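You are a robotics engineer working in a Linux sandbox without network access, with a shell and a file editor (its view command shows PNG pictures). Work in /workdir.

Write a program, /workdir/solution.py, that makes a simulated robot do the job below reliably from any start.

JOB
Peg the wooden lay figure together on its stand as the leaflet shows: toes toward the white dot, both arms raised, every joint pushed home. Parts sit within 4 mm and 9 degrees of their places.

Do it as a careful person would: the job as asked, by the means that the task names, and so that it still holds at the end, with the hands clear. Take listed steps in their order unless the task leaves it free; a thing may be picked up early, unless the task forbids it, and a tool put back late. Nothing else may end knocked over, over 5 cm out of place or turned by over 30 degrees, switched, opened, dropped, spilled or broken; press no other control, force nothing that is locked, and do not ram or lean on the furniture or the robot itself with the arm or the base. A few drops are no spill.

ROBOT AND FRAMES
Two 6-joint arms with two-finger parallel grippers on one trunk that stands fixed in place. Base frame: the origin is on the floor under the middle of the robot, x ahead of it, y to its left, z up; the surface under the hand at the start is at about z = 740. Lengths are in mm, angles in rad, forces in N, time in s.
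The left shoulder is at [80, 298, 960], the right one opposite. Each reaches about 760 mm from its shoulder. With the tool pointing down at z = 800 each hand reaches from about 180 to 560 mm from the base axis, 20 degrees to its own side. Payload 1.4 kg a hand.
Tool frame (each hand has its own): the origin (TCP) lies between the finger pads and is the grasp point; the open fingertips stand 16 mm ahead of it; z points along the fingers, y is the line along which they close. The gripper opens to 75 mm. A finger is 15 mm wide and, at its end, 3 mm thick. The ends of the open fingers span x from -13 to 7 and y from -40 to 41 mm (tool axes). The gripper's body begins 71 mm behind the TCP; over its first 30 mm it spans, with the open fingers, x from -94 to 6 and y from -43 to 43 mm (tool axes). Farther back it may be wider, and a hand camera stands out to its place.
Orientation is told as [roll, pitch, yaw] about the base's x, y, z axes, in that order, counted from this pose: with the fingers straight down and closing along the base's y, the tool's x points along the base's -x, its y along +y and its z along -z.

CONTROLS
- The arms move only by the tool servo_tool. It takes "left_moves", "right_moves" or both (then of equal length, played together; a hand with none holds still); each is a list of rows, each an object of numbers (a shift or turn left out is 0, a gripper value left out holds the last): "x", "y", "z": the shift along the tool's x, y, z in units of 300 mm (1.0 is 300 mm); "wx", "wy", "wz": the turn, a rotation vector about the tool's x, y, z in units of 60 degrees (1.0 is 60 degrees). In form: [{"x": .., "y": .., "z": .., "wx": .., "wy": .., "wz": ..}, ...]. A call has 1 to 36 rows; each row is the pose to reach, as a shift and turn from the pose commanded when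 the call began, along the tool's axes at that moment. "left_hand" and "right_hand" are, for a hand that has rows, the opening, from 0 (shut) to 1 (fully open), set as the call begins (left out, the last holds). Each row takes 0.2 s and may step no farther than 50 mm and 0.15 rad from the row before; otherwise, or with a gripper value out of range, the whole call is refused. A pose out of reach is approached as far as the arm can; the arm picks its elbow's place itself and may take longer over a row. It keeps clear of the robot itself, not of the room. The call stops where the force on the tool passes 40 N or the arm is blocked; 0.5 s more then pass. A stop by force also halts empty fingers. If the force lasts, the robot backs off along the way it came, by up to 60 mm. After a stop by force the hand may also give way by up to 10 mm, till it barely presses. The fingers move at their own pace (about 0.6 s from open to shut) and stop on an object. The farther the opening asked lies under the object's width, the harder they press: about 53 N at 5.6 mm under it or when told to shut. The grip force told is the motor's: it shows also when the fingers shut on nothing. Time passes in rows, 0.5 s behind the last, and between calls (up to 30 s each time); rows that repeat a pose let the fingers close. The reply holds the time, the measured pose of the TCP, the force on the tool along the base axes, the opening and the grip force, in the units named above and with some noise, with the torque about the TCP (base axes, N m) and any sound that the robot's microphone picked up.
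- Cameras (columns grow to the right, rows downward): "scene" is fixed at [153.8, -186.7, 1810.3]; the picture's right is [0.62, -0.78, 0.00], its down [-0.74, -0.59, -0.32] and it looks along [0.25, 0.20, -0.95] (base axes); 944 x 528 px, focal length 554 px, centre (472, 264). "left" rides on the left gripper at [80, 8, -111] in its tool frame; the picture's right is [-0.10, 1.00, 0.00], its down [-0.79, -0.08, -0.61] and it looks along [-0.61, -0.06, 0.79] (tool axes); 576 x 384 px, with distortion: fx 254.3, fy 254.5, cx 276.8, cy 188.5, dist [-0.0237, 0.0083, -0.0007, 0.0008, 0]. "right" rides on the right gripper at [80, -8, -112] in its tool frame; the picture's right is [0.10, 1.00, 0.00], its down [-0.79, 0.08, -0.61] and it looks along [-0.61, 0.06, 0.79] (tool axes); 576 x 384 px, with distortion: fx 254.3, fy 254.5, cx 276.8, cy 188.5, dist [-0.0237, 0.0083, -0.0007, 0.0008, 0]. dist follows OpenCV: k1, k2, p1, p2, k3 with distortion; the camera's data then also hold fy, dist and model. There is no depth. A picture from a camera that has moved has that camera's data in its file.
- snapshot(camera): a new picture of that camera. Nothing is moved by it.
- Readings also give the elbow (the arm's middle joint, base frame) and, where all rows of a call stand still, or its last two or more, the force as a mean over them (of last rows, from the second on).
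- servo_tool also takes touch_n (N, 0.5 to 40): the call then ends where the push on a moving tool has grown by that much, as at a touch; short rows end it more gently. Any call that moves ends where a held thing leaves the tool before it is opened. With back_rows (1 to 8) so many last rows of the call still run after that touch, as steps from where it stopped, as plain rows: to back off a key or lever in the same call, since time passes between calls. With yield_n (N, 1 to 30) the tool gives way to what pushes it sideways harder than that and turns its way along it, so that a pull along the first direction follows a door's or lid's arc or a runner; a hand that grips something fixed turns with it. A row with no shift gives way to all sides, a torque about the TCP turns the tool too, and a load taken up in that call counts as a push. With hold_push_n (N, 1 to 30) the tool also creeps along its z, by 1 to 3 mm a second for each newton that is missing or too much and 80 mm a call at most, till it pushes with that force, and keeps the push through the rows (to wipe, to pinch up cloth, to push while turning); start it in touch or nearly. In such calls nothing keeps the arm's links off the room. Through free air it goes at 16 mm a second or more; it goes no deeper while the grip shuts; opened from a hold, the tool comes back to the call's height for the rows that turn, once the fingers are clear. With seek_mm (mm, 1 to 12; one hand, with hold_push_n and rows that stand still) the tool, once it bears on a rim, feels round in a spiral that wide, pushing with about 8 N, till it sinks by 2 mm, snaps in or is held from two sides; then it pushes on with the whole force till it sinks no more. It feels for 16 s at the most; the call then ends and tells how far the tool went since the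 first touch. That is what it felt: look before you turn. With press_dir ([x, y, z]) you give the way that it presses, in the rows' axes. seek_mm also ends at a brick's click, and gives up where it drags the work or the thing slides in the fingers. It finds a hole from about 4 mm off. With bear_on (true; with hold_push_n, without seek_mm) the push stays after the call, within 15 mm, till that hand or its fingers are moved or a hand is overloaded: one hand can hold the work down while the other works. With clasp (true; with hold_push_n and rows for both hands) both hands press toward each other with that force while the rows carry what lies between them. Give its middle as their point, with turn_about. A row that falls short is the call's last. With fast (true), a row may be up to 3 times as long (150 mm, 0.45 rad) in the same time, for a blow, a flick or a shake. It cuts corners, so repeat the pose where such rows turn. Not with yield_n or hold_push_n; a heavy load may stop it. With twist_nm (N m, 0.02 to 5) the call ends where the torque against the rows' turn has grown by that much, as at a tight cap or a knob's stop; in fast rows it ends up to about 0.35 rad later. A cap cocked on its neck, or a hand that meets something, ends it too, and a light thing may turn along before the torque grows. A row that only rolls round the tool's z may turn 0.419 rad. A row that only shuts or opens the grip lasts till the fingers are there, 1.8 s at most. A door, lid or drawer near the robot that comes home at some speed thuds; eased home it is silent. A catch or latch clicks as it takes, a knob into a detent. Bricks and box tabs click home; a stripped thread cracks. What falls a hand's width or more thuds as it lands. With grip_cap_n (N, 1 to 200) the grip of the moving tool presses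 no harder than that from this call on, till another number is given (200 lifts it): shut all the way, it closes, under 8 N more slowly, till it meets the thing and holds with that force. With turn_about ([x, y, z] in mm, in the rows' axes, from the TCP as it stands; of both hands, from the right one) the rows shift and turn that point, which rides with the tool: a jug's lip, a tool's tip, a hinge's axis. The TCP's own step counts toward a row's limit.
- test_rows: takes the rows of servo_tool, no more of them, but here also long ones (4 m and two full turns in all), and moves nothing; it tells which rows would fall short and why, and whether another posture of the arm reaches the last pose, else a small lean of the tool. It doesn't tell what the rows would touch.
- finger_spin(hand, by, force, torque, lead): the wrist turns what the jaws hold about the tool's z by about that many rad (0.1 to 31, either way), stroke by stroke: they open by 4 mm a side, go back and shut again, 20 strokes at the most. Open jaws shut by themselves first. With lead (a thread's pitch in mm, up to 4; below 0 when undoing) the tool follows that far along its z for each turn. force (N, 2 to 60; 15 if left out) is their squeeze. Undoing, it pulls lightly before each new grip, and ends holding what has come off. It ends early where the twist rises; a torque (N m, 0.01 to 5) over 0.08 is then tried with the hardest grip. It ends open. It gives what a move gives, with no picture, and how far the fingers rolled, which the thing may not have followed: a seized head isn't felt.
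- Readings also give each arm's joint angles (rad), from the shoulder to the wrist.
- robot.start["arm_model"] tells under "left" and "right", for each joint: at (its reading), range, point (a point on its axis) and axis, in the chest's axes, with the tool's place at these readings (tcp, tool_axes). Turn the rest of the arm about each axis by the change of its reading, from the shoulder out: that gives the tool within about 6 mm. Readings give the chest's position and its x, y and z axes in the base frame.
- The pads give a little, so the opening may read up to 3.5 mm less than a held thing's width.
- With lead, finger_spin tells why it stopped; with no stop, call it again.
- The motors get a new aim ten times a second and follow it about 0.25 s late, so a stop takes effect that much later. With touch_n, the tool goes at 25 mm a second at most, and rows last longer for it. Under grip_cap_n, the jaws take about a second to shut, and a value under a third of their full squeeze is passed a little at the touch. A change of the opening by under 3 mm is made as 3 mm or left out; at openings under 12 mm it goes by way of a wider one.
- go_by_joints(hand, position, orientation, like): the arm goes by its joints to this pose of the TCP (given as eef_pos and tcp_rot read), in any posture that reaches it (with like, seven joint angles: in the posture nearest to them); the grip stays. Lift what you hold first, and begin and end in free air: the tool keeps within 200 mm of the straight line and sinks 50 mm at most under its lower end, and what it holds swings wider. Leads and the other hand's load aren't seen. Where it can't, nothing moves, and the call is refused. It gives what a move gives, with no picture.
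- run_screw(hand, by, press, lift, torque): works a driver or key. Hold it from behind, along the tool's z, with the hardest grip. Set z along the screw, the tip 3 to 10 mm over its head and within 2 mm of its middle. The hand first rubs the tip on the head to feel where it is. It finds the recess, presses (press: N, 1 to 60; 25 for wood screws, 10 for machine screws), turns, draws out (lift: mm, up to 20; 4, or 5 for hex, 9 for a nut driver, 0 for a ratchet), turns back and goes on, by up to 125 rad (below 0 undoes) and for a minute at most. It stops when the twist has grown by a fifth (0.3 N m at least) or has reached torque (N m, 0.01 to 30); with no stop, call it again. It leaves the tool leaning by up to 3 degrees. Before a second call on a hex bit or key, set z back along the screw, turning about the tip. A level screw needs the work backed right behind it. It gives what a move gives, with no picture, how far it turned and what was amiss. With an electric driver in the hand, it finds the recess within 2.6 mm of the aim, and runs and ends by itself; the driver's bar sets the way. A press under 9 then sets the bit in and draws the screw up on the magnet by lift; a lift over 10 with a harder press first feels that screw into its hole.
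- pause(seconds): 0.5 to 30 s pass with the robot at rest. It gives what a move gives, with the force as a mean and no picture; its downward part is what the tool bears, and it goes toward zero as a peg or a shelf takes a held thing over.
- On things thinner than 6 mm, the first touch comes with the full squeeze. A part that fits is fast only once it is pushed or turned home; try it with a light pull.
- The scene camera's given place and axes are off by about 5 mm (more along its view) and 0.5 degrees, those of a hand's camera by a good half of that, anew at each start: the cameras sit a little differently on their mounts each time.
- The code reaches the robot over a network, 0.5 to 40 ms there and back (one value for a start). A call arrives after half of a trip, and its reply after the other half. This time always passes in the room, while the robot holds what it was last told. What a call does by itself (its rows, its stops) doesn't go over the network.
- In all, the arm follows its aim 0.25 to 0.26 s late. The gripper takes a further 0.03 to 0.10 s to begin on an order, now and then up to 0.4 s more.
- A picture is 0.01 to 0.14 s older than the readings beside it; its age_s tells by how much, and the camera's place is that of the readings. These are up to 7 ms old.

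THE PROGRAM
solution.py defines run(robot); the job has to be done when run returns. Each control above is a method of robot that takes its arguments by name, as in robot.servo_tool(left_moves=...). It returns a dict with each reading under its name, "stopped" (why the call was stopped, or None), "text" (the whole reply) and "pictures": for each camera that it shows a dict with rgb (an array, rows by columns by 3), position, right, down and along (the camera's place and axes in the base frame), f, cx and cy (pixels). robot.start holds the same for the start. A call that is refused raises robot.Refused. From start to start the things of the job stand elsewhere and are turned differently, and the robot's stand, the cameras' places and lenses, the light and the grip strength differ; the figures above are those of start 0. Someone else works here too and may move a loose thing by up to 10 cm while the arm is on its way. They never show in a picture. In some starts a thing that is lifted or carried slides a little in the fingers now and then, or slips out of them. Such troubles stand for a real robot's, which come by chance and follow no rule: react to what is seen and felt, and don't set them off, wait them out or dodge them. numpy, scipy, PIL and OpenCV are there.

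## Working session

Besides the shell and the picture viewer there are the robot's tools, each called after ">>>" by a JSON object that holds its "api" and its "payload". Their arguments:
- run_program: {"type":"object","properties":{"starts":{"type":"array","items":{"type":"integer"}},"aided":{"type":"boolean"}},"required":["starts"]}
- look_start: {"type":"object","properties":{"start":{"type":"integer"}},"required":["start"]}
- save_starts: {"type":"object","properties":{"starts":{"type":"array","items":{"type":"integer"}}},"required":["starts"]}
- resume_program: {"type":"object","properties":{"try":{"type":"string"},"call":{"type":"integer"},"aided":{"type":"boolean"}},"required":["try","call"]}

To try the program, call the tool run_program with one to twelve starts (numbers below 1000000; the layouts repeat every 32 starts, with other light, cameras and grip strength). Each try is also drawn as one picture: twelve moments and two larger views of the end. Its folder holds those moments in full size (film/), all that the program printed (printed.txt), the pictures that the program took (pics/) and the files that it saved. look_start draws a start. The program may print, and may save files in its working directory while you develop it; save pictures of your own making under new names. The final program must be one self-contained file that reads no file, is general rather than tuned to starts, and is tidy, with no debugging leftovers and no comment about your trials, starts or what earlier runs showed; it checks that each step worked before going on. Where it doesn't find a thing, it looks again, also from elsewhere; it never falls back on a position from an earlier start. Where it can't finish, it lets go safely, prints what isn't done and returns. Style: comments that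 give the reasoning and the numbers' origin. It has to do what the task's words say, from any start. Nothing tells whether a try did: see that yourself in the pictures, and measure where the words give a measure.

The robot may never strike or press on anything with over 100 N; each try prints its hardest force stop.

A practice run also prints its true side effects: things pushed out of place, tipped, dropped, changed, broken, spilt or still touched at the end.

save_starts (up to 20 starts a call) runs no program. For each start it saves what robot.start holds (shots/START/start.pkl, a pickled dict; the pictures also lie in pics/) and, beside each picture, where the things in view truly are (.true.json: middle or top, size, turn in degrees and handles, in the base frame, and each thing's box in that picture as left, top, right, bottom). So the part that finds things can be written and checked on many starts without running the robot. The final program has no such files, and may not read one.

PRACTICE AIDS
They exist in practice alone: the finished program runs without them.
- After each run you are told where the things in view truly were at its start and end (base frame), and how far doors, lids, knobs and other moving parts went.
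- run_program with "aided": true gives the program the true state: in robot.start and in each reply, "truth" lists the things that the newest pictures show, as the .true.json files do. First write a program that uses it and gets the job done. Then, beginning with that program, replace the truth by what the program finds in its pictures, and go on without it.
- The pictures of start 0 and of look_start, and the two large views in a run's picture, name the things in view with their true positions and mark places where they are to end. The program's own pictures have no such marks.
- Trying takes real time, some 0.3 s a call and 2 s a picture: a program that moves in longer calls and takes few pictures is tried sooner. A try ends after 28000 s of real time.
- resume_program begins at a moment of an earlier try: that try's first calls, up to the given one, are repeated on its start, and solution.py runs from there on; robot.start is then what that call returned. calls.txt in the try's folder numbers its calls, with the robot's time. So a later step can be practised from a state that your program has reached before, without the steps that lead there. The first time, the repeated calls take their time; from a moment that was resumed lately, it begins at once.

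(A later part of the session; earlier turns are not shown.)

```bash
cd /workdir; grep -l seek dev/*.py runs/*/solution.py; grep -n "seek\|hold_push" dev/*.py | cut -c1-260; for r in 008 009 010 011 012 013; do echo == $r; cat runs/${r}_start0/out.txt 2>/dev/null | cut -c1-170 | head -42; done
```

```text
== 008
left [-130  300    0] True [ 2.8 -2.2  2.5 -0.   0.8 -0.5]
left [ 30 300   0] True [-0.2 -0.7  0.7  0.  -0.   0.1]
left [-30 100   0] True [-0.6 -0.6  3.9  0.3 -0.3  0.1]
left [-140   80    0] True [-1.3  0.5 -0.8 -0.4 -0.1  0.1]
left [-100  170    0] True [ 0.3  0.5 -1.5 -0.1  0.3 -0.2]
right [-130 -300    0] True [ 0.9 -0.4 -1.8  0.7  0.4  0.3]
right [  30 -300    0] False [-1.9 -1.1 -0.7 -0.  -0.1  0.1]
right [ -30 -100    0] True [ 2.1  1.7 -0.1 -0.3  0.2 -0. ]
right [-140  -80    0] True [ 0.4  2.3  0.  -0.   0.3 -0. ]
right [-100 -170    0] True [ 0.3 -1.  -2.2 -0.   0.4  0.2]
left 0 40 16.8342260785262 [-20. 260.  45.]
-3 0 F [-1.5, 1.4, 1.0] tau [ 0.64 -0.14  0.3   0.18 -0.25  0.08] dq [ 0.03  0.06  0.03 -0.38 -0.39  0.07] hid None []
0 0 F [-1.7, -0.2, 3.2] tau [-0.05 -0.92 -0.09  0.04 -0.    0.04] dq [ 0.04  0.22  0.06 -0.86 -0.38  0.08] hid None []
3 0 F [-8.6, 0.5, 16.3] tau [ 0.51 -4.96 -0.76 -0.1  -0.18  0.06] dq [ 0.06  0.61  0.25 -1.5  -0.35  0.11] hid None []
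6 0 F [-14.0, -0.9, 23.6] tau [ 0.18 -6.79 -0.32  0.25 -0.13  0.04] dq [-0.01  1.01  0.13 -1.78 -0.34  0.09] hid None []
10 0 F [-18.4, -0.6, 32.5] tau [ 0.45 -9.49 -0.75  0.15 -0.2   0.05] dq [-0.01  1.3   0.17 -2.38 -0.37  0.06] hid None []
left -1.1 40 26.381863011901345 [  0. 120.  45.]
-3 0 F [-2.0, -0.3, 2.1] tau [-0.36 -0.54  0.22  0.36  0.24 -0.07] dq [-0.12  0.    0.55 -0.87  0.04 -1.04] hid [ 0.06 -0.17  0.13 -0.16  0.22  0.1 ] []
0 0 F [-2.2, 0.3, 2.5] tau [-0.16 -0.66  0.22  0.4   0.17 -0.03] dq [-0.1   0.01  0.51 -1.01  0.02 -1.01] hid [ 0.09 -0.16  0.16 -0.23  0.28  0.05] []
3 0 F [-1.3, 2.2, 5.3] tau [ 0.84 -2.02 -0.75  0.11  0.06 -0.02] dq [-0.14  0.32  0.52 -1.32 -0.3  -0.67] hid [ 0.19 -0.2   0.17 -0.23  0.26 -0.06] []
6 0 F [-1.3, 2.7, 11.2] tau [ 1.06 -4.55 -2.15 -0.11  0.4  -0.03] dq [-0.28  0.48  0.62 -1.62 -0.92 -0.46] hid [ 0.31 -0.33  0.22 -0.25  0.33 -0.04] []
10 0 F [-2.7, 5.9, 15.8] tau [ 2.33 -6.27 -2.69  0.02  0.29 -0.02] dq [-0.35  0.94  0.58 -2.02 -1.19 -0.26] hid [ 0.38 -0.38  0.18 -0.19  0.43 -0.01] []
14 0 F [-5.5, 7.8, 21.3] tau [ 2.86 -8.05 -2.88  0.49  0.56 -0.13] dq [-0.57  1.1   0.87 -2.62 -1.86 -0.1 ] hid [ 0.43 -0.57  0.27 -0.17  0.46 -0.04] []
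18 0 F [-5.9, 10.6, 27.7] tau [  4.12 -10.73  -4.22   0.33   0.65  -0.15] dq [-0.73  1.48  0.89 -3.12 -2.32  0.07] hid [ 0.53 -0.65  0.35 -0.39  0.7  -0.12] []
18 5 F [-6.5, 8.1, 24.2] tau [ 3.03 -9.08 -3.17  0.6   0.8  -0.29] dq [-0.47  1.37  0.72 -2.36 -3.07  0.89] hid [ 0.5  -0.58  0.27 -0.32  0.78 -0.15] []
18 -5 F [-6.6, 13.8, 30.0] tau [  5.44 -11.57  -4.46   0.41   0.29  -0.1 ] dq [-1.    1.6   0.84 -3.34 -1.91  0.23] hid [ 0.57 -0.74  0.46 -0.38  0.52 -0.09] []
10 0 F [-3.6, 6.8, 18.0] tau [ 2.7  -7.08 -2.9   0.1   0.37 -0.08] dq [-0.55  0.77  0.61 -1.66 -1.76  0.97] hid [ 0.47 -0.41  0.23 -0.16  0.47 -0.09] []
-3 0 F [1.7, 0.5, 0.5] tau [ 0.41 -0.54 -0.75 -0.4  -0.09  0.07] dq [-0.07 -0.28  0.27  0.01 -0.43  0.51] hid [ 0.17 -0.03  0.2  -0.19  0.17  0.06] []
left 0 5 32.66647643576776 [  0. 120.  45.]
-3 0 F [-3.3, 0.9, 1.5] tau [ 0.1   0.03  0.84  0.9  -0.03 -0.02] dq [-0.07  0.3  -0.22 -0.16 -0.73 -0.08] hid [-0.06 -0.61  1.09 -0.97 -0.01  0.02] []
0 0 F [-5.6, 0.8, 0.9] tau [-0.18  0.66  1.64  1.37  0.13 -0.05] dq [-0.07  0.09  0.25 -0.26 -0.54 -0.1 ] hid [-0.05 -0.56  0.99 -0.91 -0.06  0.02] []
3 0 F [-4.4, 0.6, 4.8] tau [-0.19 -1.28  0.41  1.17  0.07 -0.01] dq [ 0.01  0.25  0.5  -0.76 -0.51 -0.09] hid [-0.06 -0.58  0.89 -0.72 -0.12  0.01] []
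6 0 F [-3.8, 0.7, 6.7] tau [-0.06 -2.18 -0.14  1.11  0.05 -0.02] dq [ 0.05  0.48  0.62 -1.17 -0.48 -0.04] hid [-0.06 -0.64  0.87 -0.72 -0.12  0.02] []
10 0 F [3.7, -0.7, 15.5] tau [ 0.06 -7.48 -4.48 -0.48  0.01 -0.  ] dq [ 0.03  0.76  0.86 -1.82 -0.46 -0.05] hid [-0.07 -0.73  0.88 -0.68 -0.14  0.  ] []
14 0 F [-2.5, -0.1, 18.1] tau [-0.26 -7.45 -3.01  1.06  0.13 -0.07] dq [-0.05  1.06  1.04 -2.39 -0.47 -0.09] hid [-0.07 -0.93  1.07 -0.86 -0.09  0.  ] []
18 0 F [-1.3, -0.4, 23.2] tau [-0.33 -9.96 -4.52  0.87  0.14 -0.02] dq [-0.02  1.24  1.46 -3.14 -0.44 -0.08] hid [-0.08 -1.    1.03 -0.74 -0.1   0.  ] []
18 5 F [-0.3, -1.6, 24.3] tau [ -0.77 -10.61  -5.1    0.65   0.25  -0.06] dq [ 0.16  1.2   1.45 -2.94 -0.77  0.46] hid [-0.21 -1.16  1.2  -1.03  0.05 -0.02] []
18 -5 F [1.2, 0.5, 24.7] tau [  0.41 -10.99  -5.5    0.45  -0.14  -0.02] dq [-0.1   1.26  1.26 -3.18  0.19 -0.51] hid [ 0.01 -1.1   1.11 -0.79 -0.26 -0.06] []
10 0 F [2.5, -0.6, 15.0] tau [-0.01 -7.03 -3.97 -0.2  -0.05  0.  ] dq [ 0.15  0.69  0.96 -1.88  0.23  0.01] hid [-0.17 -0.76  0.92 -0.79 -0.24 -0.05] []
-3 0 F [3.3, -1.7, -1.3] tau [-0.46 -0.13 -0.92 -0.92  0.13 -0.01] dq [ 0.11 -0.25  0.39 -0.11  0.2   0.03] hid [-0.13 -0.45  0.93 -0.79 -0.16 -0.05] []
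right 0 40 18.66748715074783 [  40. -100.   45.]
-3 0 F [-2.7, -0.7, 1.5] tau [ 0.42 -0.31  0.45  0.37 -0.13  0.05] dq [ 0.07  0.34 -0.36 -0.28 -0.24  0.06] hid None []
== 009
left [-130  300    0] True [ 3.5 -2.3  1.6  0.   0.7 -0.4]
left [ 30 300   0] True [-0.1 -0.5  0.9 -0.  -0.   0. ]
left [-30 100   0] True [ 0.  -0.8  2.6  0.1  0.   0. ]
left [-140   80    0] True [-1.8 -0.2  1.  -0.5 -0.2  0.3]
left [-100  170    0] True [ 0.5 -0.1 -2.2 -0.2  0.4 -0.1]
right [-130 -300    0] True [ 1.1 -0.5 -2.5  0.7  0.3 -0.3]
right [  30 -300    0] False [-1.8  0.1 -0.4  0.2 -0.3  0. ]
right [ -30 -100    0] True [ 1.9  1.5  0.1 -0.   0.3  0. ]
right [-140  -80    0] True [ 0.8  1.9 -1.7  0.   0.4  0.1]
right [-100 -170    0] True [ 1.6 -0.4 -1.7  0.1  0.4  0.3]
left 0 48 11.846877439198472 [-140.  260.   45.]
0 0 F [0.6, 1.1, 1.7] tau [ 0.33 -0.67 -0.68 -0.42 -0.2   0.06] dq [ 0.1  -0.1   0.23  1.4   0.02 -0.  ] at [ 3.07  1.13 -1.74] []
4 0 F [0.0, 0.1, 9.2] tau [ 0.05 -2.73 -1.85 -1.43 -0.04  0.01] dq [ 0.01  0.25  0.21  4.11  0.04 -0.03] at [ 2.34  0.87 -2.39] []
8 0 F [-0.7, -0.3, 10.5] tau [-0.04 -3.05 -1.84 -1.56  0.02 -0.02] dq [ 0.04  0.25  0.41  6.96  0.03 -0.05] at [ 1.31  0.75 -3.79] []
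12 0 F [0.0, -0.7, 15.1] tau [-0.22 -4.54 -3.04 -2.39  0.1   0.  ] dq [-0.07  0.54  0.45  9.64  0.01 -0.09] at [-0.44  0.49 -5.19] []
16 0 F [1.4, -0.7, 17.1] tau [-0.26 -5.36 -4.   -2.94  0.12 -0.01] dq [ 0.03  0.73  0.41 12.69  0.09 -0.1 ] at [-2.35  0.09 -6.24] []
20 0 F [0.5, -0.2, 17.8] tau [-0.09 -5.48 -3.85 -2.96  0.04  0.03] dq [-0.    0.91  0.73 15.52  0.12 -0.2 ] at [-2.36  0.09 -6.25] ["left hand out of reach, approached as
24 0 F [0.7, 0.1, 18.4] tau [ 0.01 -5.67 -4.04 -3.07 -0.02  0.02] dq [ 0.    1.08  0.86 18.34  0.15 -0.24] at [-2.36  0.09 -6.25] ["left hand out of reach, approached as 
16 0 F [-0.4, -0.3, 12.3] tau [-0.05 -3.58 -2.28 -1.83  0.01 -0.02] dq [ 0.05  0.84  0.95 12.89  0.15 -0.3 ] at [ 1.15  0.5  -4.17] []
8 0 F [0.1, 0.6, 5.8] tau [ 0.15 -1.74 -1.23 -0.92 -0.09  0.07] dq [ 0.06  0.63  0.27  7.8   0.15 -0.17] at [ 3.47  0.77 -1.73] []
0 0 F [-0.4, 0.4, 2.0] tau [ 0.14 -0.5  -0.22 -0.21 -0.08  0.04] dq [ 0.02  0.3   0.32  4.19  0.07 -0.11] at [14.75  2.01  7.62] []
left -1.3 45 24.02450749087587 [-60. 100.  45.]
0 0 F [0.5, 0.4, -1.2] tau [ 0.23  0.45  0.17 -0.01 -0.13 -0.02] dq [-0.    3.    0.15  0.71  0.51 -0.22] at [26.    3.67 37.91] []
4 0 F [2.0, 1.0, -1.5] tau [ 0.69  0.35 -0.29 -0.35 -0.3   0.03] dq [-0.06  3.21 -0.29  1.54  0.31 -0.25] at [31.72 10.16 52.44] []
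8 0 F [1.8, 0.3, -0.6] tau [ 0.29 -0.   -0.48 -0.38 -0.12  0.09] dq [ 0.13  3.41 -0.54  2.54  0.58 -0.41] at [33.93 21.24 63.08] []
12 0 F [2.6, -0.2, -1.3] tau [ 0.1   0.17 -0.6  -0.56 -0.07  0.15] dq [-0.    3.34 -0.27  2.14  0.52 -0.83] at [28.26 35.05 70.06] []
16 0 F [3.1, 0.5, 0.0] tau [ 0.4  -0.4  -1.13 -0.76 -0.15  0.18] dq [ 0.07  3.61 -0.85  2.82  0.77 -0.88] at [15.4  50.73 73.65] []
20 0 F [2.3, 0.6, -1.6] tau [ 0.35  0.3  -0.41 -0.5  -0.17  0.11] dq [-0.1   3.33 -0.45  2.3   0.37 -0.96] at [-2.67 64.68 75.62] []
24 0 F [2.5, 0.2, -0.9] tau [ 0.15  0.02 -0.68 -0.59 -0.03  0.14] dq [ 0.13  3.5  -0.67  2.58  0.68 -0.66] at [-21.11  77.35  77.58] []
16 0 F [1.4, 1.1, -0.2] tau [ 0.41 -0.08 -0.42 -0.32 -0.21  0.11] dq [ 0.14  3.56 -0.94  2.68  0.72 -0.5 ] at [-26.97  82.79  85.52] []
8 0 F [3.2, 0.0, -0.6] tau [ 0.11 -0.08 -0.93 -0.73 -0.04  0.14] dq [ 0.17  3.44 -0.77  1.77  0.68 -0.36] at [-29.25  84.84  97.45] []
0 0 F [3.1, 0.1, 0.5] tau [ 0.15 -0.37 -1.13 -0.72 -0.03  0.13] dq [ 0.28  3.69 -1.04  1.94  0.9  -0.07] at [-25.02  85.75 114.22] []
right 0 48 15.449504707640486 [ -60. -200.   45.]
0 0 F [0.7, 0.3, 2.0] tau [-0.01 -0.94 -0.84 -0.45  0.   -0.01] dq [-0.34  0.07 -0.3   2.25  0.08 -0.  ] at [-1.77  3.18 -3.01] []
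4 0 F [1.4, 0.8, 5.9] tau [-0.   -2.7  -2.27 -1.28 -0.02  0.06] dq [-0.2   0.37 -0.27  5.22  0.22 -0.01] at [-4.74  3.9  -4.01] []
8 0 F [1.6, 0.7, 9.4] tau [-0.06 -4.11 -3.25 -1.86  0.01  0.01] dq [-0.12  0.67 -0.05  7.96  0.24 -0.15] at [-8.33  3.38 -5.78] []
12 0 F [-0.8, 0.0, 13.7] tau [ 0.12 -5.42 -3.43 -2.18 -0.11  0.08] dq [-0.14  0.95  0.22 10.84  0.3  -0.12] at [-11.54   2.73  -7.07] []
16 0 F [0.9, 0.2, 17.5] tau [-0.14 -7.18 -5.06 -3.09  0.01  0.03] dq [-0.11  1.22  0.06 13.88  0.37 -0.17] at [-16.6    1.08  -9.3 ] []
20 0 F [-0.1, 0.8, 21.5] tau [ 0.27 -8.61 -5.82 -3.65 -0.19  0.09] dq [-0.3   1.36  0.21 16.81  0.46 -0.2 ] at [-22.88   0.3  -12.21] []
24 0 F [1.3, 0.6, 26.0] tau [ -0.07 -10.43  -7.33  -4.5   -0.06   0.04] dq [-0.08  1.65  0.46 19.16  0.61 -0.01] at [-28.71  -1.88 -15.02] []
16 0 F [1.0, -0.5, 21.6] tau [-0.44 -8.49 -5.81 -3.61  0.11  0.04] dq [-0.05  1.13  0.3  14.63  0.41 -0.05] at [-27.64  -1.06 -12.9 ] []
8 0 F [0.4, 0.4, 13.9] tau [ 0.05 -5.53 -3.84 -2.41 -0.08  0.06] dq [-0.15  0.84 -0.04  9.85  0.16 -0.04] at [-23.46   2.09  -7.24] []
== 010
stand [-0.16  0.13 -0.09  0.03 -0.05  0.01] 0.8322773015281402
no plan 0
REGRASP foot left 6.661796752980174 [-110.   80.    0.]
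  pre [-0.24  0.5  -0.03  0.02  0.02  0.2 ] 0.8214285714285714 79
  at [ 1.01 -1.02 -0.08  0.05 -0.02  0.03] 0.8775510204081632
  width 16.2 18.0 53.0
  hold [ 0.48  0.55 -2.03 -1.45 -6.55 -0.33] 0.8735632183908046 82 [0.29 0.14 0.66 0.99 0.66 0.53]
  put [ 0.99 -0.48 -0.04  0.02  0.03  0.54] 0.9302325581395349
STEP 0 foot right cost 5.7 variant 5 pitch 52 plan 2.1s call 59
  pre [-0.08  0.03 -0.14 -0.01 -0.01 -0.67] 0.9393939393939394 94
  at [ 0.22 -0.59 -1.07  0.06 -0.03 -0.37] 0.8796296296296297
  width 15.8 18.0 53.5
  hold [ 0.47 -0.09 -1.94  1.13  0.16 -2.04] 0.6237623762376238 96 [0.59 0.24 0.21 0.6  0.99 2.18]
    e [ 2.19  1.18 13.51 -0.66 -2.61 -0.31] slip [-0.03  0.17 -0.74 -0.58 -2.06 -0.49] cam [-1.19 -0.21 -0.06  0.07 -0.12 -0.16] 0.84 [np.float64(0.6)]
    e [ 0.24 -2.47 13.96 -1.45 -0.74 -2.15] slip [ 0.2  -0.15 -0.21 -0.56 -0.83 -0.41] cam [ 0.54 -0.72  0.48  0.13 -0.08  0.25] 0.95 [np.float64(0.61)]
    e [ 2.07 -0.15 15.27  0.02 -0.27  0.31] slip [-0.17 -0.02 -0.06 -0.12  0.09  0.22] cam [-0.11  0.24  0.17 -0.02  0.01 -0.02] 0.94 [np.float64(0.61)]
  z 10 read [-0.68  0.99  1.42  0.17  0.12  0.01] F [-1.3 -1.3  3.8] None []
    e [ 1.04  2.1  12.57  0.34  0.35  0.9 ] slip [ 0.09 -0.08  0.02 -0.21 -0.07  0.44] cam [-1.31  0.64 -0.71 -0.36 -0.12 -0.19] 0.91 [np.float64(0.62)]
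  z 6 read [-3.7   2.47  5.14  0.7   1.18  0.48] F [-0.2 -1.7  5.1] None []
    e [-1.17  4.14 12.48  1.05  1.09  1.03] slip [ 0.35 -0.06  0.05 -0.05 -0.54  0.05] cam [-1.54  0.67 -0.81 -0.44 -0.14 -0.19] 0.92 [np.float64(0.56)]
  F 4 read [-2.22  3.42 11.52  0.9   1.05  1.16] F [1.2 0.3 6. ] 15.7 None []
    e [-0.97  4.09 12.67  1.05  1.02  0.95] slip [ 0.25 -0.15  0.04 -0.31 -0.34  0.12] cam [-0.58  0.5  -0.08 -0.42 -0.05 -0.25] 0.91 [np.float64(0.61)]
  F 8 read [-1.29  3.95 11.57  0.6   0.69  0.96] F [1.3 1.4 7.9] 15.7 None []
    e [-0.46  3.85 12.21  0.76  1.26  1.29] slip [ 0.24 -0.13  0.01 -0.08 -0.04  0.11] cam [-0.41  0.17  0.17 -0.62 -0.02 -0.04] 0.89 [np.float64(0.54)]
  F 12 read [0.57 2.46 9.3  0.32 0.57 1.22] F [ 3.3  2.4 10.3] 15.7 None []
    e [0.92 2.97 8.36 0.35 0.25 3.01] slip [ 0.02 -0.06 -0.04 -0.09  0.    0.26] cam [-0.45  0.41  0.87 -0.01  0.16 -0.26] 0.91 [np.float64(0.31)]
  F 16 read [ 2.82  0.76  5.76 -0.14  0.2   2.87] F [ 1.7  4.1 13.5] 15.5 None []
    e [ 4.63  0.17  3.74 -0.28  0.13  2.83] slip [ 0.1  -0.02  0.01  0.1   0.16  0.16] cam [-0.04 -0.2  -0.15  0.15 -0.03  0.02] 0.93 [np.float64(0.1)]
  F 20 read [ 4.56 -0.75  3.6  -0.24  0.2   2.91] F [ 3.4  4.8 16.9] 15.5 None []
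    e [ 6.54 -1.02  2.59 -0.41  0.32  3.01] slip [ 0.08 -0.01  0.01  0.07  0.    0.14] cam [-0.18 -0.31 -1.02  0.02 -0.07  0.16] 0.90 [np.float64(0.21)]
  F 25 read [ 7.49 -2.64  0.44 -0.38 -0.08  2.84] F [ 0.7  3.  20.7] 15.7 None []
    e [ 7.73 -2.39 -0.03 -0.15  0.65  3.15] slip [-0.26  0.24  0.11  0.64  0.73  0.47] cam [-0.24  0.21  0.14  0.07 -0.09  0.2 ] 0.85 [np.float64(0.12)]
  F 0 read [-1.77  5.35 14.31  1.43  1.66  3.67] F [-3.3 -2.6  1.8] 15.7 None []
    e [-0.23  4.35 14.03  1.34  2.65  2.24] slip [-0.08 -0.27 -0.21 -0.05  1.63  0.39] cam [-0.22  1.27 -0.57  0.28 -0.17 -0.21] 0.90 [np.float64(0.64)]
  done [-0.19 -0.93 -0.53  0.65 -0.78  0.33] 0.2028985507246377
   truth [('foot', [-16.0, -19.0, 44.0], -100.0, 22)]
STEP 1 foot left cost 3.9 variant 5 pitch 52 plan 0.6s call 99
  pre [ 0.02  0.45 -0.12  0.    0.01 -0.14] 0.8854166666666666 91
  at [ 0.47 -0.94 -1.24 -0.51  0.01 -0.09] 0.8301886792452831
  width 16.0 18.0 52.9
  hold [-1.15  0.28 -2.39  0.04  2.56  3.76] 0.8210526315789474 90 [0.77 0.13 0.12 0.2  0.56 1.21]
    e [-2.25 -0.92 15.42  0.46  2.76  0.84] slip [-0.43  0.03 -0.01  0.63  1.98  0.51] cam [-0.61 -0.    0.04  0.03  0.1  -0.04] 0.72 [np.float64(0.68), np.float64(0.0)]
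== 011
anchor False [] [ 3.57  1.73  0.81 -0.62  0.85  0.47]
null      [-0.03  0.14  0.1  -0.69  0.34  0.52] [-0.02  0.   -0.04  0.08 -0.01 -0.03] [ 2.5 -0.6  1.3] 2.9
null      [-0.03  0.14  0.07 -0.66  0.34  0.52] [-0.02  0.   -0.03  0.07 -0.01 -0.03] [ 1.5 -0.5  1.8] 3.7
null      [-0.03  0.16  0.05 -0.66  0.34  0.53] [-0.02 -0.01 -0.02  0.07 -0.01 -0.03] [ 1.1 -0.8  1.3] 4.4
big       [ 0.03  0.14 -0.02  0.57 -0.56  0.87] [-0.02  0.01 -0.05  0.    0.01  0.  ] [-2.6  0.4 -2.1] 5.2
null      [ 0.04  0.21 -0.12  0.55 -0.41  0.79] [-0.02 -0.03  0.   -0.05 -0.01 -0.02] [-2.7  1.1 -2. ] 5.9
null      [ 0.04  0.21 -0.09  0.53 -0.41  0.79] [-0.02 -0.03  0.05 -0.04 -0.01 -0.02] [-2.1  0.3 -1.5] 6.7
null      [ 0.03  0.19 -0.07  0.53 -0.41  0.79] [-0.02 -0.02  0.04 -0.03 -0.01 -0.01] [-3.4 -0.2 -0.8] 7.4
+.1       [-0.06  0.31 -0.2   0.63 -0.54  0.75] [-0.   -0.03  0.05 -0.04  0.   -0.  ] [-2.7  1.2 -2.3] 8.1
+.1       [ 0.14  0.34 -0.19  0.61 -0.28  0.79] [ 0.    0.01 -0.    0.03 -0.03 -0.  ] [-2.2  0.6 -1.2] 8.9
+.1       [-0.02  0.31 -0.29  0.73 -0.47  0.62] [ 0.02  0.02 -0.    0.02  0.01  0.02] [-2.8  0.7 -1.5] 9.6
+.1       [-0.11  0.03  0.19  0.51 -0.61  0.66] [ 0.03  0.01 -0.09  0.06  0.03 -0.01] [-3.4  1.2 -1.4] 10.4
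+.1       [ 0.08  0.22 -0.1   0.69 -0.41  0.66] [-0.02  0.02  0.   -0.01 -0.04  0.02] [-0.9  0.3  1.4] 11.1
+.1       [ 0.01  0.32 -0.35  0.83 -0.44  0.63] [-0.05 -0.04  0.02 -0.03 -0.07 -0.04] [-0.5 -0.1 -0.2] 11.9
+.1       [ 0.03  0.14 -0.07  0.59 -0.58  0.66] [-0.01  0.01 -0.    0.03 -0.05  0.  ] [-2.6  0.5 -1.8] 12.6
+.1       [ 0.08  0.38 -0.34  0.81 -0.5   0.6 ] [ 0.02 -0.05  0.08 -0.09  0.03 -0.01] [ 0.  -0.1 -0.2] 13.4
+.1       [-0.02  0.39 -0.37  0.81 -0.72  0.51] [ 0.03 -0.01  0.05 -0.04  0.09  0.03] [-0.6 -1.   1.2] 14.1
+.1       [ 0.04  0.39 -0.47  0.93 -0.56  0.45] [-0.01 -0.02  0.05 -0.05 -0.01 -0.  ] [-2.5  0.8 -0.8] 15.1
+.3       [ 0.16  0.1  -0.11  0.68 -0.35  0.66] [ 0.03  0.02 -0.05  0.02 -0.01  0.01] [-3.   0.4 -1.7] 15.8
+.3       [-0.06  0.28 -0.43  1.05 -0.6   0.58] [-0.   -0.    0.02 -0.01  0.02  0.  ] [-3.1  0.4 -1.1] 16.6
+.3       [ 0.05  0.24 -0.24  0.87 -0.58  0.42] [-0.02 -0.04  0.03  0.    0.01 -0.02] [-3.8  0.9 -1.3] 17.4
+.3       [ 0.04 -0.1   0.22  0.51 -0.5   0.64] [-0.01 -0.03 -0.    0.01 -0.04 -0.04] [-2.9  1.3 -1.4] 18.1
+.3       [-0.06  0.27 -0.47  0.79 -0.81  0.36] [-0.01 -0.01  0.05 -0.    0.02  0.05] [-1.2  0.1 -0.4] 19.0
null      [ 0.01  0.25 -0.42  0.78 -0.57  0.37] [0.01 0.   0.02 0.   0.02 0.01] [-1.   0.9 -0.8] 19.7
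null      [ 0.01  0.25 -0.42  0.78 -0.57  0.37] [ 0.01 -0.06  0.05  0.    0.02  0.01] [-1.3  1.8 -1. ] 20.4
-.1       [ 0.09  0.05 -0.13  0.59 -0.31  0.32] [ 0.01 -0.01 -0.05  0.04 -0.03 -0.01] [-3.2  1.1 -2. ] 21.2
-.1       [ 0.03 -0.04 -0.02  0.47 -0.19  0.25] [-0.01  0.04 -0.05  0.05 -0.04  0.  ] [-1.6  0.9 -0.5] 21.9
-.1       [ 0.05 -0.08  0.09  0.41 -0.05  0.2 ] [-0.01  0.01  0.   -0.02 -0.06 -0.03] [-1.3  0.3 -0.9] 22.7
-.1       [-0.11 -0.17 -0.18  0.32 -0.17 -0.02] [ 0.02  0.01 -0.02  0.03  0.05  0.03] [ 1.1 -0.6 -0.1] 23.4
-.1       [-0.04 -0.25  0.01  0.11  0.01 -0.03] [-0.01 -0.   -0.06  0.03  0.01 -0.01] [ 0.4 -0.4  0.5] 24.2
-.1       [-0.1  -0.25  0.08  0.05 -0.01 -0.17] [ 0.02  0.01 -0.05  0.07  0.04  0.01] [1.6 0.3 0.6] 24.9
-.1       [ 0.05 -0.14 -0.07  0.16  0.28 -0.16] [-0.01 -0.04  0.08 -0.04 -0.05 -0.04] [ 2.9 -0.1  0.6] 25.7
-.1       [ 0.06 -0.2  -0.04 -0.19  0.25 -0.33] [-0.01  0.02 -0.08  0.09  0.01 -0.01] [ 2.9 -0.2  0.8] 26.4
-.1       [ 0.13 -0.17 -0.11 -0.09  0.37 -0.38] [-0.01 -0.04  0.06 -0.02  0.   -0.03] [ 2.3 -1.   0.2] 27.2
-.1       [ 0.05 -0.05 -0.14 -0.27  0.49 -0.46] [-0.02 -0.   -0.02  0.02 -0.01 -0.05] [1.8 0.2 0.3] 27.9
-.1       [-0.04 -0.13 -0.02 -0.4   0.26 -0.46] [ 0.03 -0.01  0.03  0.04  0.04  0.02] [-0.1  0.5 -0.9] 28.7
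-.1       [-0.1  -0.25  0.12 -0.52  0.43 -0.49] [ 0.01 -0.01  0.01  0.05  0.   -0.01] [-0.1  1.  -1. ] 29.4
-.1       [ 0.02 -0.25  0.15 -0.61  0.44 -0.55] [-0.01  0.   -0.02  0.05  0.05  0.02] [ 3.2 -0.3  1.1] 30.1
-.1       [-0.07 -0.16  0.03 -0.57  0.23 -0.33] [-0.01  0.02 -0.02  0.    0.    0.01] [ 3.1 -0.1  0.9] 31.0
-.1       [-0.01 -0.25  0.08 -0.62  0.29 -0.48] [ 0.02  0.02  0.   -0.02  0.03  0.03] [ 2.3 -0.5 -0.4] 31.8
-.1       [-0.1  -0.03 -0.36 -0.18  0.28 -0.5 ] [ 0.01 -0.    0.04 -0.03  0.02  0.02] [ 2.3 -1.7  1.5] 32.5
-.3 r2    [-0.04 -0.06 -0.09 -0.43  0.43 -0.17] [-0.03  0.01  0.    0.    0.01  0.02] [ 3.  -0.9  1.5] 33.6
== 012
stand [-0.16  0.12 -0.11 -0.   -0.05  0.22] 0.8303571428571429
no plan 0
REGRASP foot left 6.66108413078236 [-110.   80.    0.]
  width 0.0 18.0 hold [ 0.18 -0.51  1.05 -0.06  0.2  -0.65] 0.11
  put [ 0.27  1.02 -0.   -0.    0.   -0.79] 0.09411764705882353
STEP 0 foot right cost 5.7 variant 5 pitch 52 plan 2.3s call 57
  width 0.0 18.0 hold [-1.8  -1.79  0.38  0.33 -0.7  -0.33] 0.25
  post across 1.00 dip 10 dist 225 [np.int64(38), np.int64(74)]
    hover   e [ 1.01 -1.74 11.26 -1.44 -0.03  0.68] moved [-0.23  0.14  0.66] 0.26 parent [ 0.04 -0.11 -0.02 -0.21  0.08 -0.34] 0.56 F [ 0.1 -0.4  1.4]
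    hover   e [ 2.57  0.45 11.28 -1.7   0.69  0.33] moved [0.94 1.43 0.48] 0.30 parent [-0.1  -0.45 -0.02  0.05  0.02 -0.41] 0.60 F [-2.6 -2.4 -0.2]
    hover   e [ 2.44  0.31 12.06 -0.31  0.8   0.31] moved [1.09 1.24 0.47] 0.29 parent [-0.02 -0.41 -0.04 -0.01  0.18 -0.31] 0.64 F [-0.1  0.4  1.7]
    hover   e [ 1.97 -0.48 12.58 -1.25 -0.92 -0.96] moved [ 0.82 -0.23 -0.08] 0.34 parent [ 0.1  -0.3  -0.   -0.12  0.04  0.21] 0.64 F [ 0.8  1.3 -0.1]
  entered [ 1.44 -0.82  2.63 -0.24 -0.09 -0.01] [-0.6  0.   1.7]
  down [-0.67  0.73  1.96  0.3   0.15 -0.03] [-2.9 -1.7  2.7]
    down    e [-1.34  1.6   2.   -0.93  0.74  0.47] moved [-0.66  0.73  0.06] 0.32 parent [ 0.04 -0.11 -0.01  0.02 -0.11 -0.08] 0.67 F [-2.9 -1.7  2.7]
    push 10 e [-2.44  2.52  4.01 -2.15  0.82 -0.06] moved [-1.08  0.94  1.99] 0.22 parent [ 0.09 -0.09 -0.03  0.03 -0.11  0.02] 0.70 F [ 0.2 -0.3 11.2]
   truth []
    pull    e [-22.14  30.13  42.76   9.86   7.47   0.17] moved [ 0.33 -0.06  0.69] 0.15 parent [-0.05  0.01 -0.02 -0.   -0.15 -0.  ] 0.69 F [ 0.1 -0.8 -3. ]
   truth []
    push 26 e [-21.7   30.23  42.09   9.43   7.62  -0.24] moved [ 0.37 -0.09 -0.59] 0.20 parent [-0.07 -0.03 -0.01  0.03 -0.14  0.27] 0.65 F [ 2.4  0.  27.6]
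   truth []
    pull    e [-16.37  17.39  28.98   5.32   4.75   0.72] moved [-0.51  0.28  0.35] 0.34 parent [ 0.01 -0.   -0.02 -0.01 -0.13 -0.12] 0.65 F [ 0.2  0.6 -1.6]
   truth []
    done    e [-0.2   0.17 -0.32 -0.52 -0.87  0.04] moved [-0.2   0.16 -0.35] 0.19 parent [ 0.01 -0.04 -0.04  0.16 -0.01  0.25] 0.71 F [ 2.9  2.1 -1. ]
   truth []
STEP 1 foot left cost 3.9 variant 5 pitch 52 plan 0.4s call 108
  width 16.0 18.0 hold [-0.35  0.18 -2.04  0.3   1.64 -2.67] 0.61
  post across 0.97 dip 10 dist 225 [np.int64(37), np.int64(59), np.int64(28)]
    hover   e [ 0.44  0.44 13.25 -0.27 -0.14 -0.17] moved [ 0.08 -0.77 -0.47] 0.85 parent [-0.12  0.25 -0.05  0.22 -0.23 -0.09] 0.68 F [-2.6  0.9  0.7]
  entered [ 1.11 -0.01  5.29 -0.33 -0.32 -0.04] [-0.5 -1.   2.3]
  down [ 0.81  0.31  1.44 -0.06 -0.24 -0.08] [-0.5 -0.4  1.8]
    down    e [ 0.79  0.27  1.43 -0.14 -0.21 -0.11] moved [-0.  0.  0.] 0.00 parent [ 0.03  0.07  0.02  0.08 -0.02  0.03] 0.74 F [-0.5 -0.4  1.8]
    push 10 e [ 0.68  0.28  1.39 -0.16 -0.22 -0.14] moved [0. 0. 0.] 0.00 parent [ 0.13  0.08  0.06  0.1  -0.01  0.06] 0.79 F [-3.2 -0.4  9.2]
   truth [('foot', -14, 19, 36, -88, 0)]
    pull    e [ 6.05 -0.35  7.89 -0.05 -2.87 -0.57] moved [-0.  0.  0.] 0.00 parent [-0.1   0.06  0.04  0.08 -0.01 -0.07] 0.73 F [ 2.6  1.4 -1.8]
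   truth [('foot', -14, 18, 42, -89, 1)]
    push 26 e [ 6.11 -0.44  7.91 -0.04 -2.84 -0.61] moved [-0.  0.  0.] 0.00 parent [-0.15  0.15  0.04  0.07 -0.04 -0.03] 0.76 F [ 2.7 -2.1 25.9]
   truth [('foot', -14, 19, 36, -89, 0)]
    pull    e [ 6.48  0.13  7.51  0.52 -2.81 -0.65] moved [0. 0. 0.] 0.00 parent [-0.14  0.06  0.03  0.07 -0.01 -0.  ] 0.76 F [-1.4  2.6 -3.4]
   truth [('foot', -14, 19, 41, -90, 0)]
    done    e [ 0.75 -0.35  0.45 -1.02  0.24  1.41] moved [ 0.63 -0.06  0.5 ] 0.84 parent [-0.07  0.27  0.1   0.09 -0.15 -0.13] 0.80 F [-0.2 -0.2 -1.3]
   truth [('foot', -14, 19, 36, -90, 0)]
== 013
grip [-2.7  0.3  2.6] ['taken']
   truth [('foot', -14, 20, 36, -90, 0), ('shin', 0, 20, 78, -89, 0), ('stand', 1, 1, 93, -90, 0)]
None [] [-3.3  0.3  0.6]
None [] [-3.3  0.3 -0.4]
None [] [-3.3  0.3  0.3]
None [] [-4.1  1.1  0.6]
push 0 [-4.1  1.1  0.6] ['taken']
   truth [('foot', -14, 19, 37, -90, 4), ('shin', 1, 18, 80, -89, 1), ('stand', 1, 1, 93, -90, 0)]
[]
regrip [-0.4 -0.5  0. ] ['taken']
   truth [('foot', -13, 20, 37, -90, 2), ('shin', 1, 20, 79, -89, 1), ('stand', 1, 1, 93, -90, 0)]
up 4 [ 2.4 -0.5 -0.9] ['taken']
   truth [('foot', -14, 20, 38, -90, 4), ('shin', -1, 20, 82, -90, 1), ('stand', 1, 1, 93, -90, 0)]
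up 8 [ 3.6 -0.4 -1.9] ['taken']
   truth [('foot', -14, 20, 37, -90, 1), ('shin', -1, 20, 88, -89, 1), ('stand', 1, 1, 93, -90, 0)]
None [] [-2.6 -0.1  5.7]
None [] [-0.4 -0.5 16.6]
None [] [ 2.2 -0.7 20. ]
None [] [ 2.8  0.4 19.9]
push 18 [ 2.8  0.4 19.9] ['taken']
   truth [('foot', -14, 20, 36, -90, 0), ('shin', 0, 20, 78, -90, 0), ('stand', 1, 1, 93, -90, 0)]
[]
regrip [3.6 1.  1.1] ['taken']
   truth [('foot', -14, 20, 36, -90, 0), ('shin', -1, 19, 78, -90, 2), ('stand', 1, 1, 93, -90, 0)]
up 4 [ 0.8 -0.3 -1.8] ['taken']
   truth [('foot', -14, 20, 37, -90, 1), ('shin', -1, 20, 82, -90, 1), ('stand', 1, 1, 93, -90, 0)]
up 8 [ 1.  -0.6 -2. ] ['taken']
   truth [('foot', -14, 20, 38, -90, 3), ('shin', -2, 20, 87, -90, 1), ('stand', 1, 1, 93, -90, 0)]
None [] [ 0.  -0.3 14.4]
None [] [ 1.  -1.7 26.9]
None [] [ 1.3 -0.8 32.9]
None [] [ 4.3 -0.7 36.5]
push 34 [ 4.3 -0.7 36.5] ['taken']
   truth [('foot', -14, 20, 36, -90, 1), ('shin', -1, 19, 78, -90, 1), ('stand', 1, 1, 93, -90, 0)]
[]
regrip [-1.7 -0.1 -0.5] ['taken']
   truth [('foot', -13, 20, 37, -90, 2), ('shin', 1, 19, 79, -91, 1), ('stand', 0, 1, 93, -90, 0)]
up 4 [ 0.8 -0.1 -1.3] ['taken']
   truth [('foot', -14, 20, 37, -90, 0), ('shin', -1, 20, 83, -91, 1), ('stand', 0, 1, 93, -90, 0)]
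up 8 [ 0.2  0.3 -1.4] ['taken']
   truth [('foot', -14, 20, 37, -90, 0), ('shin', 0, 20, 87, -91, 1), ('stand', 0, 1, 93, -90, 0)]
up 8 [ 1.  -0.4 -0.7] ['taken']
```

View /workdir/runs/017_start0/s0180_00.jpg

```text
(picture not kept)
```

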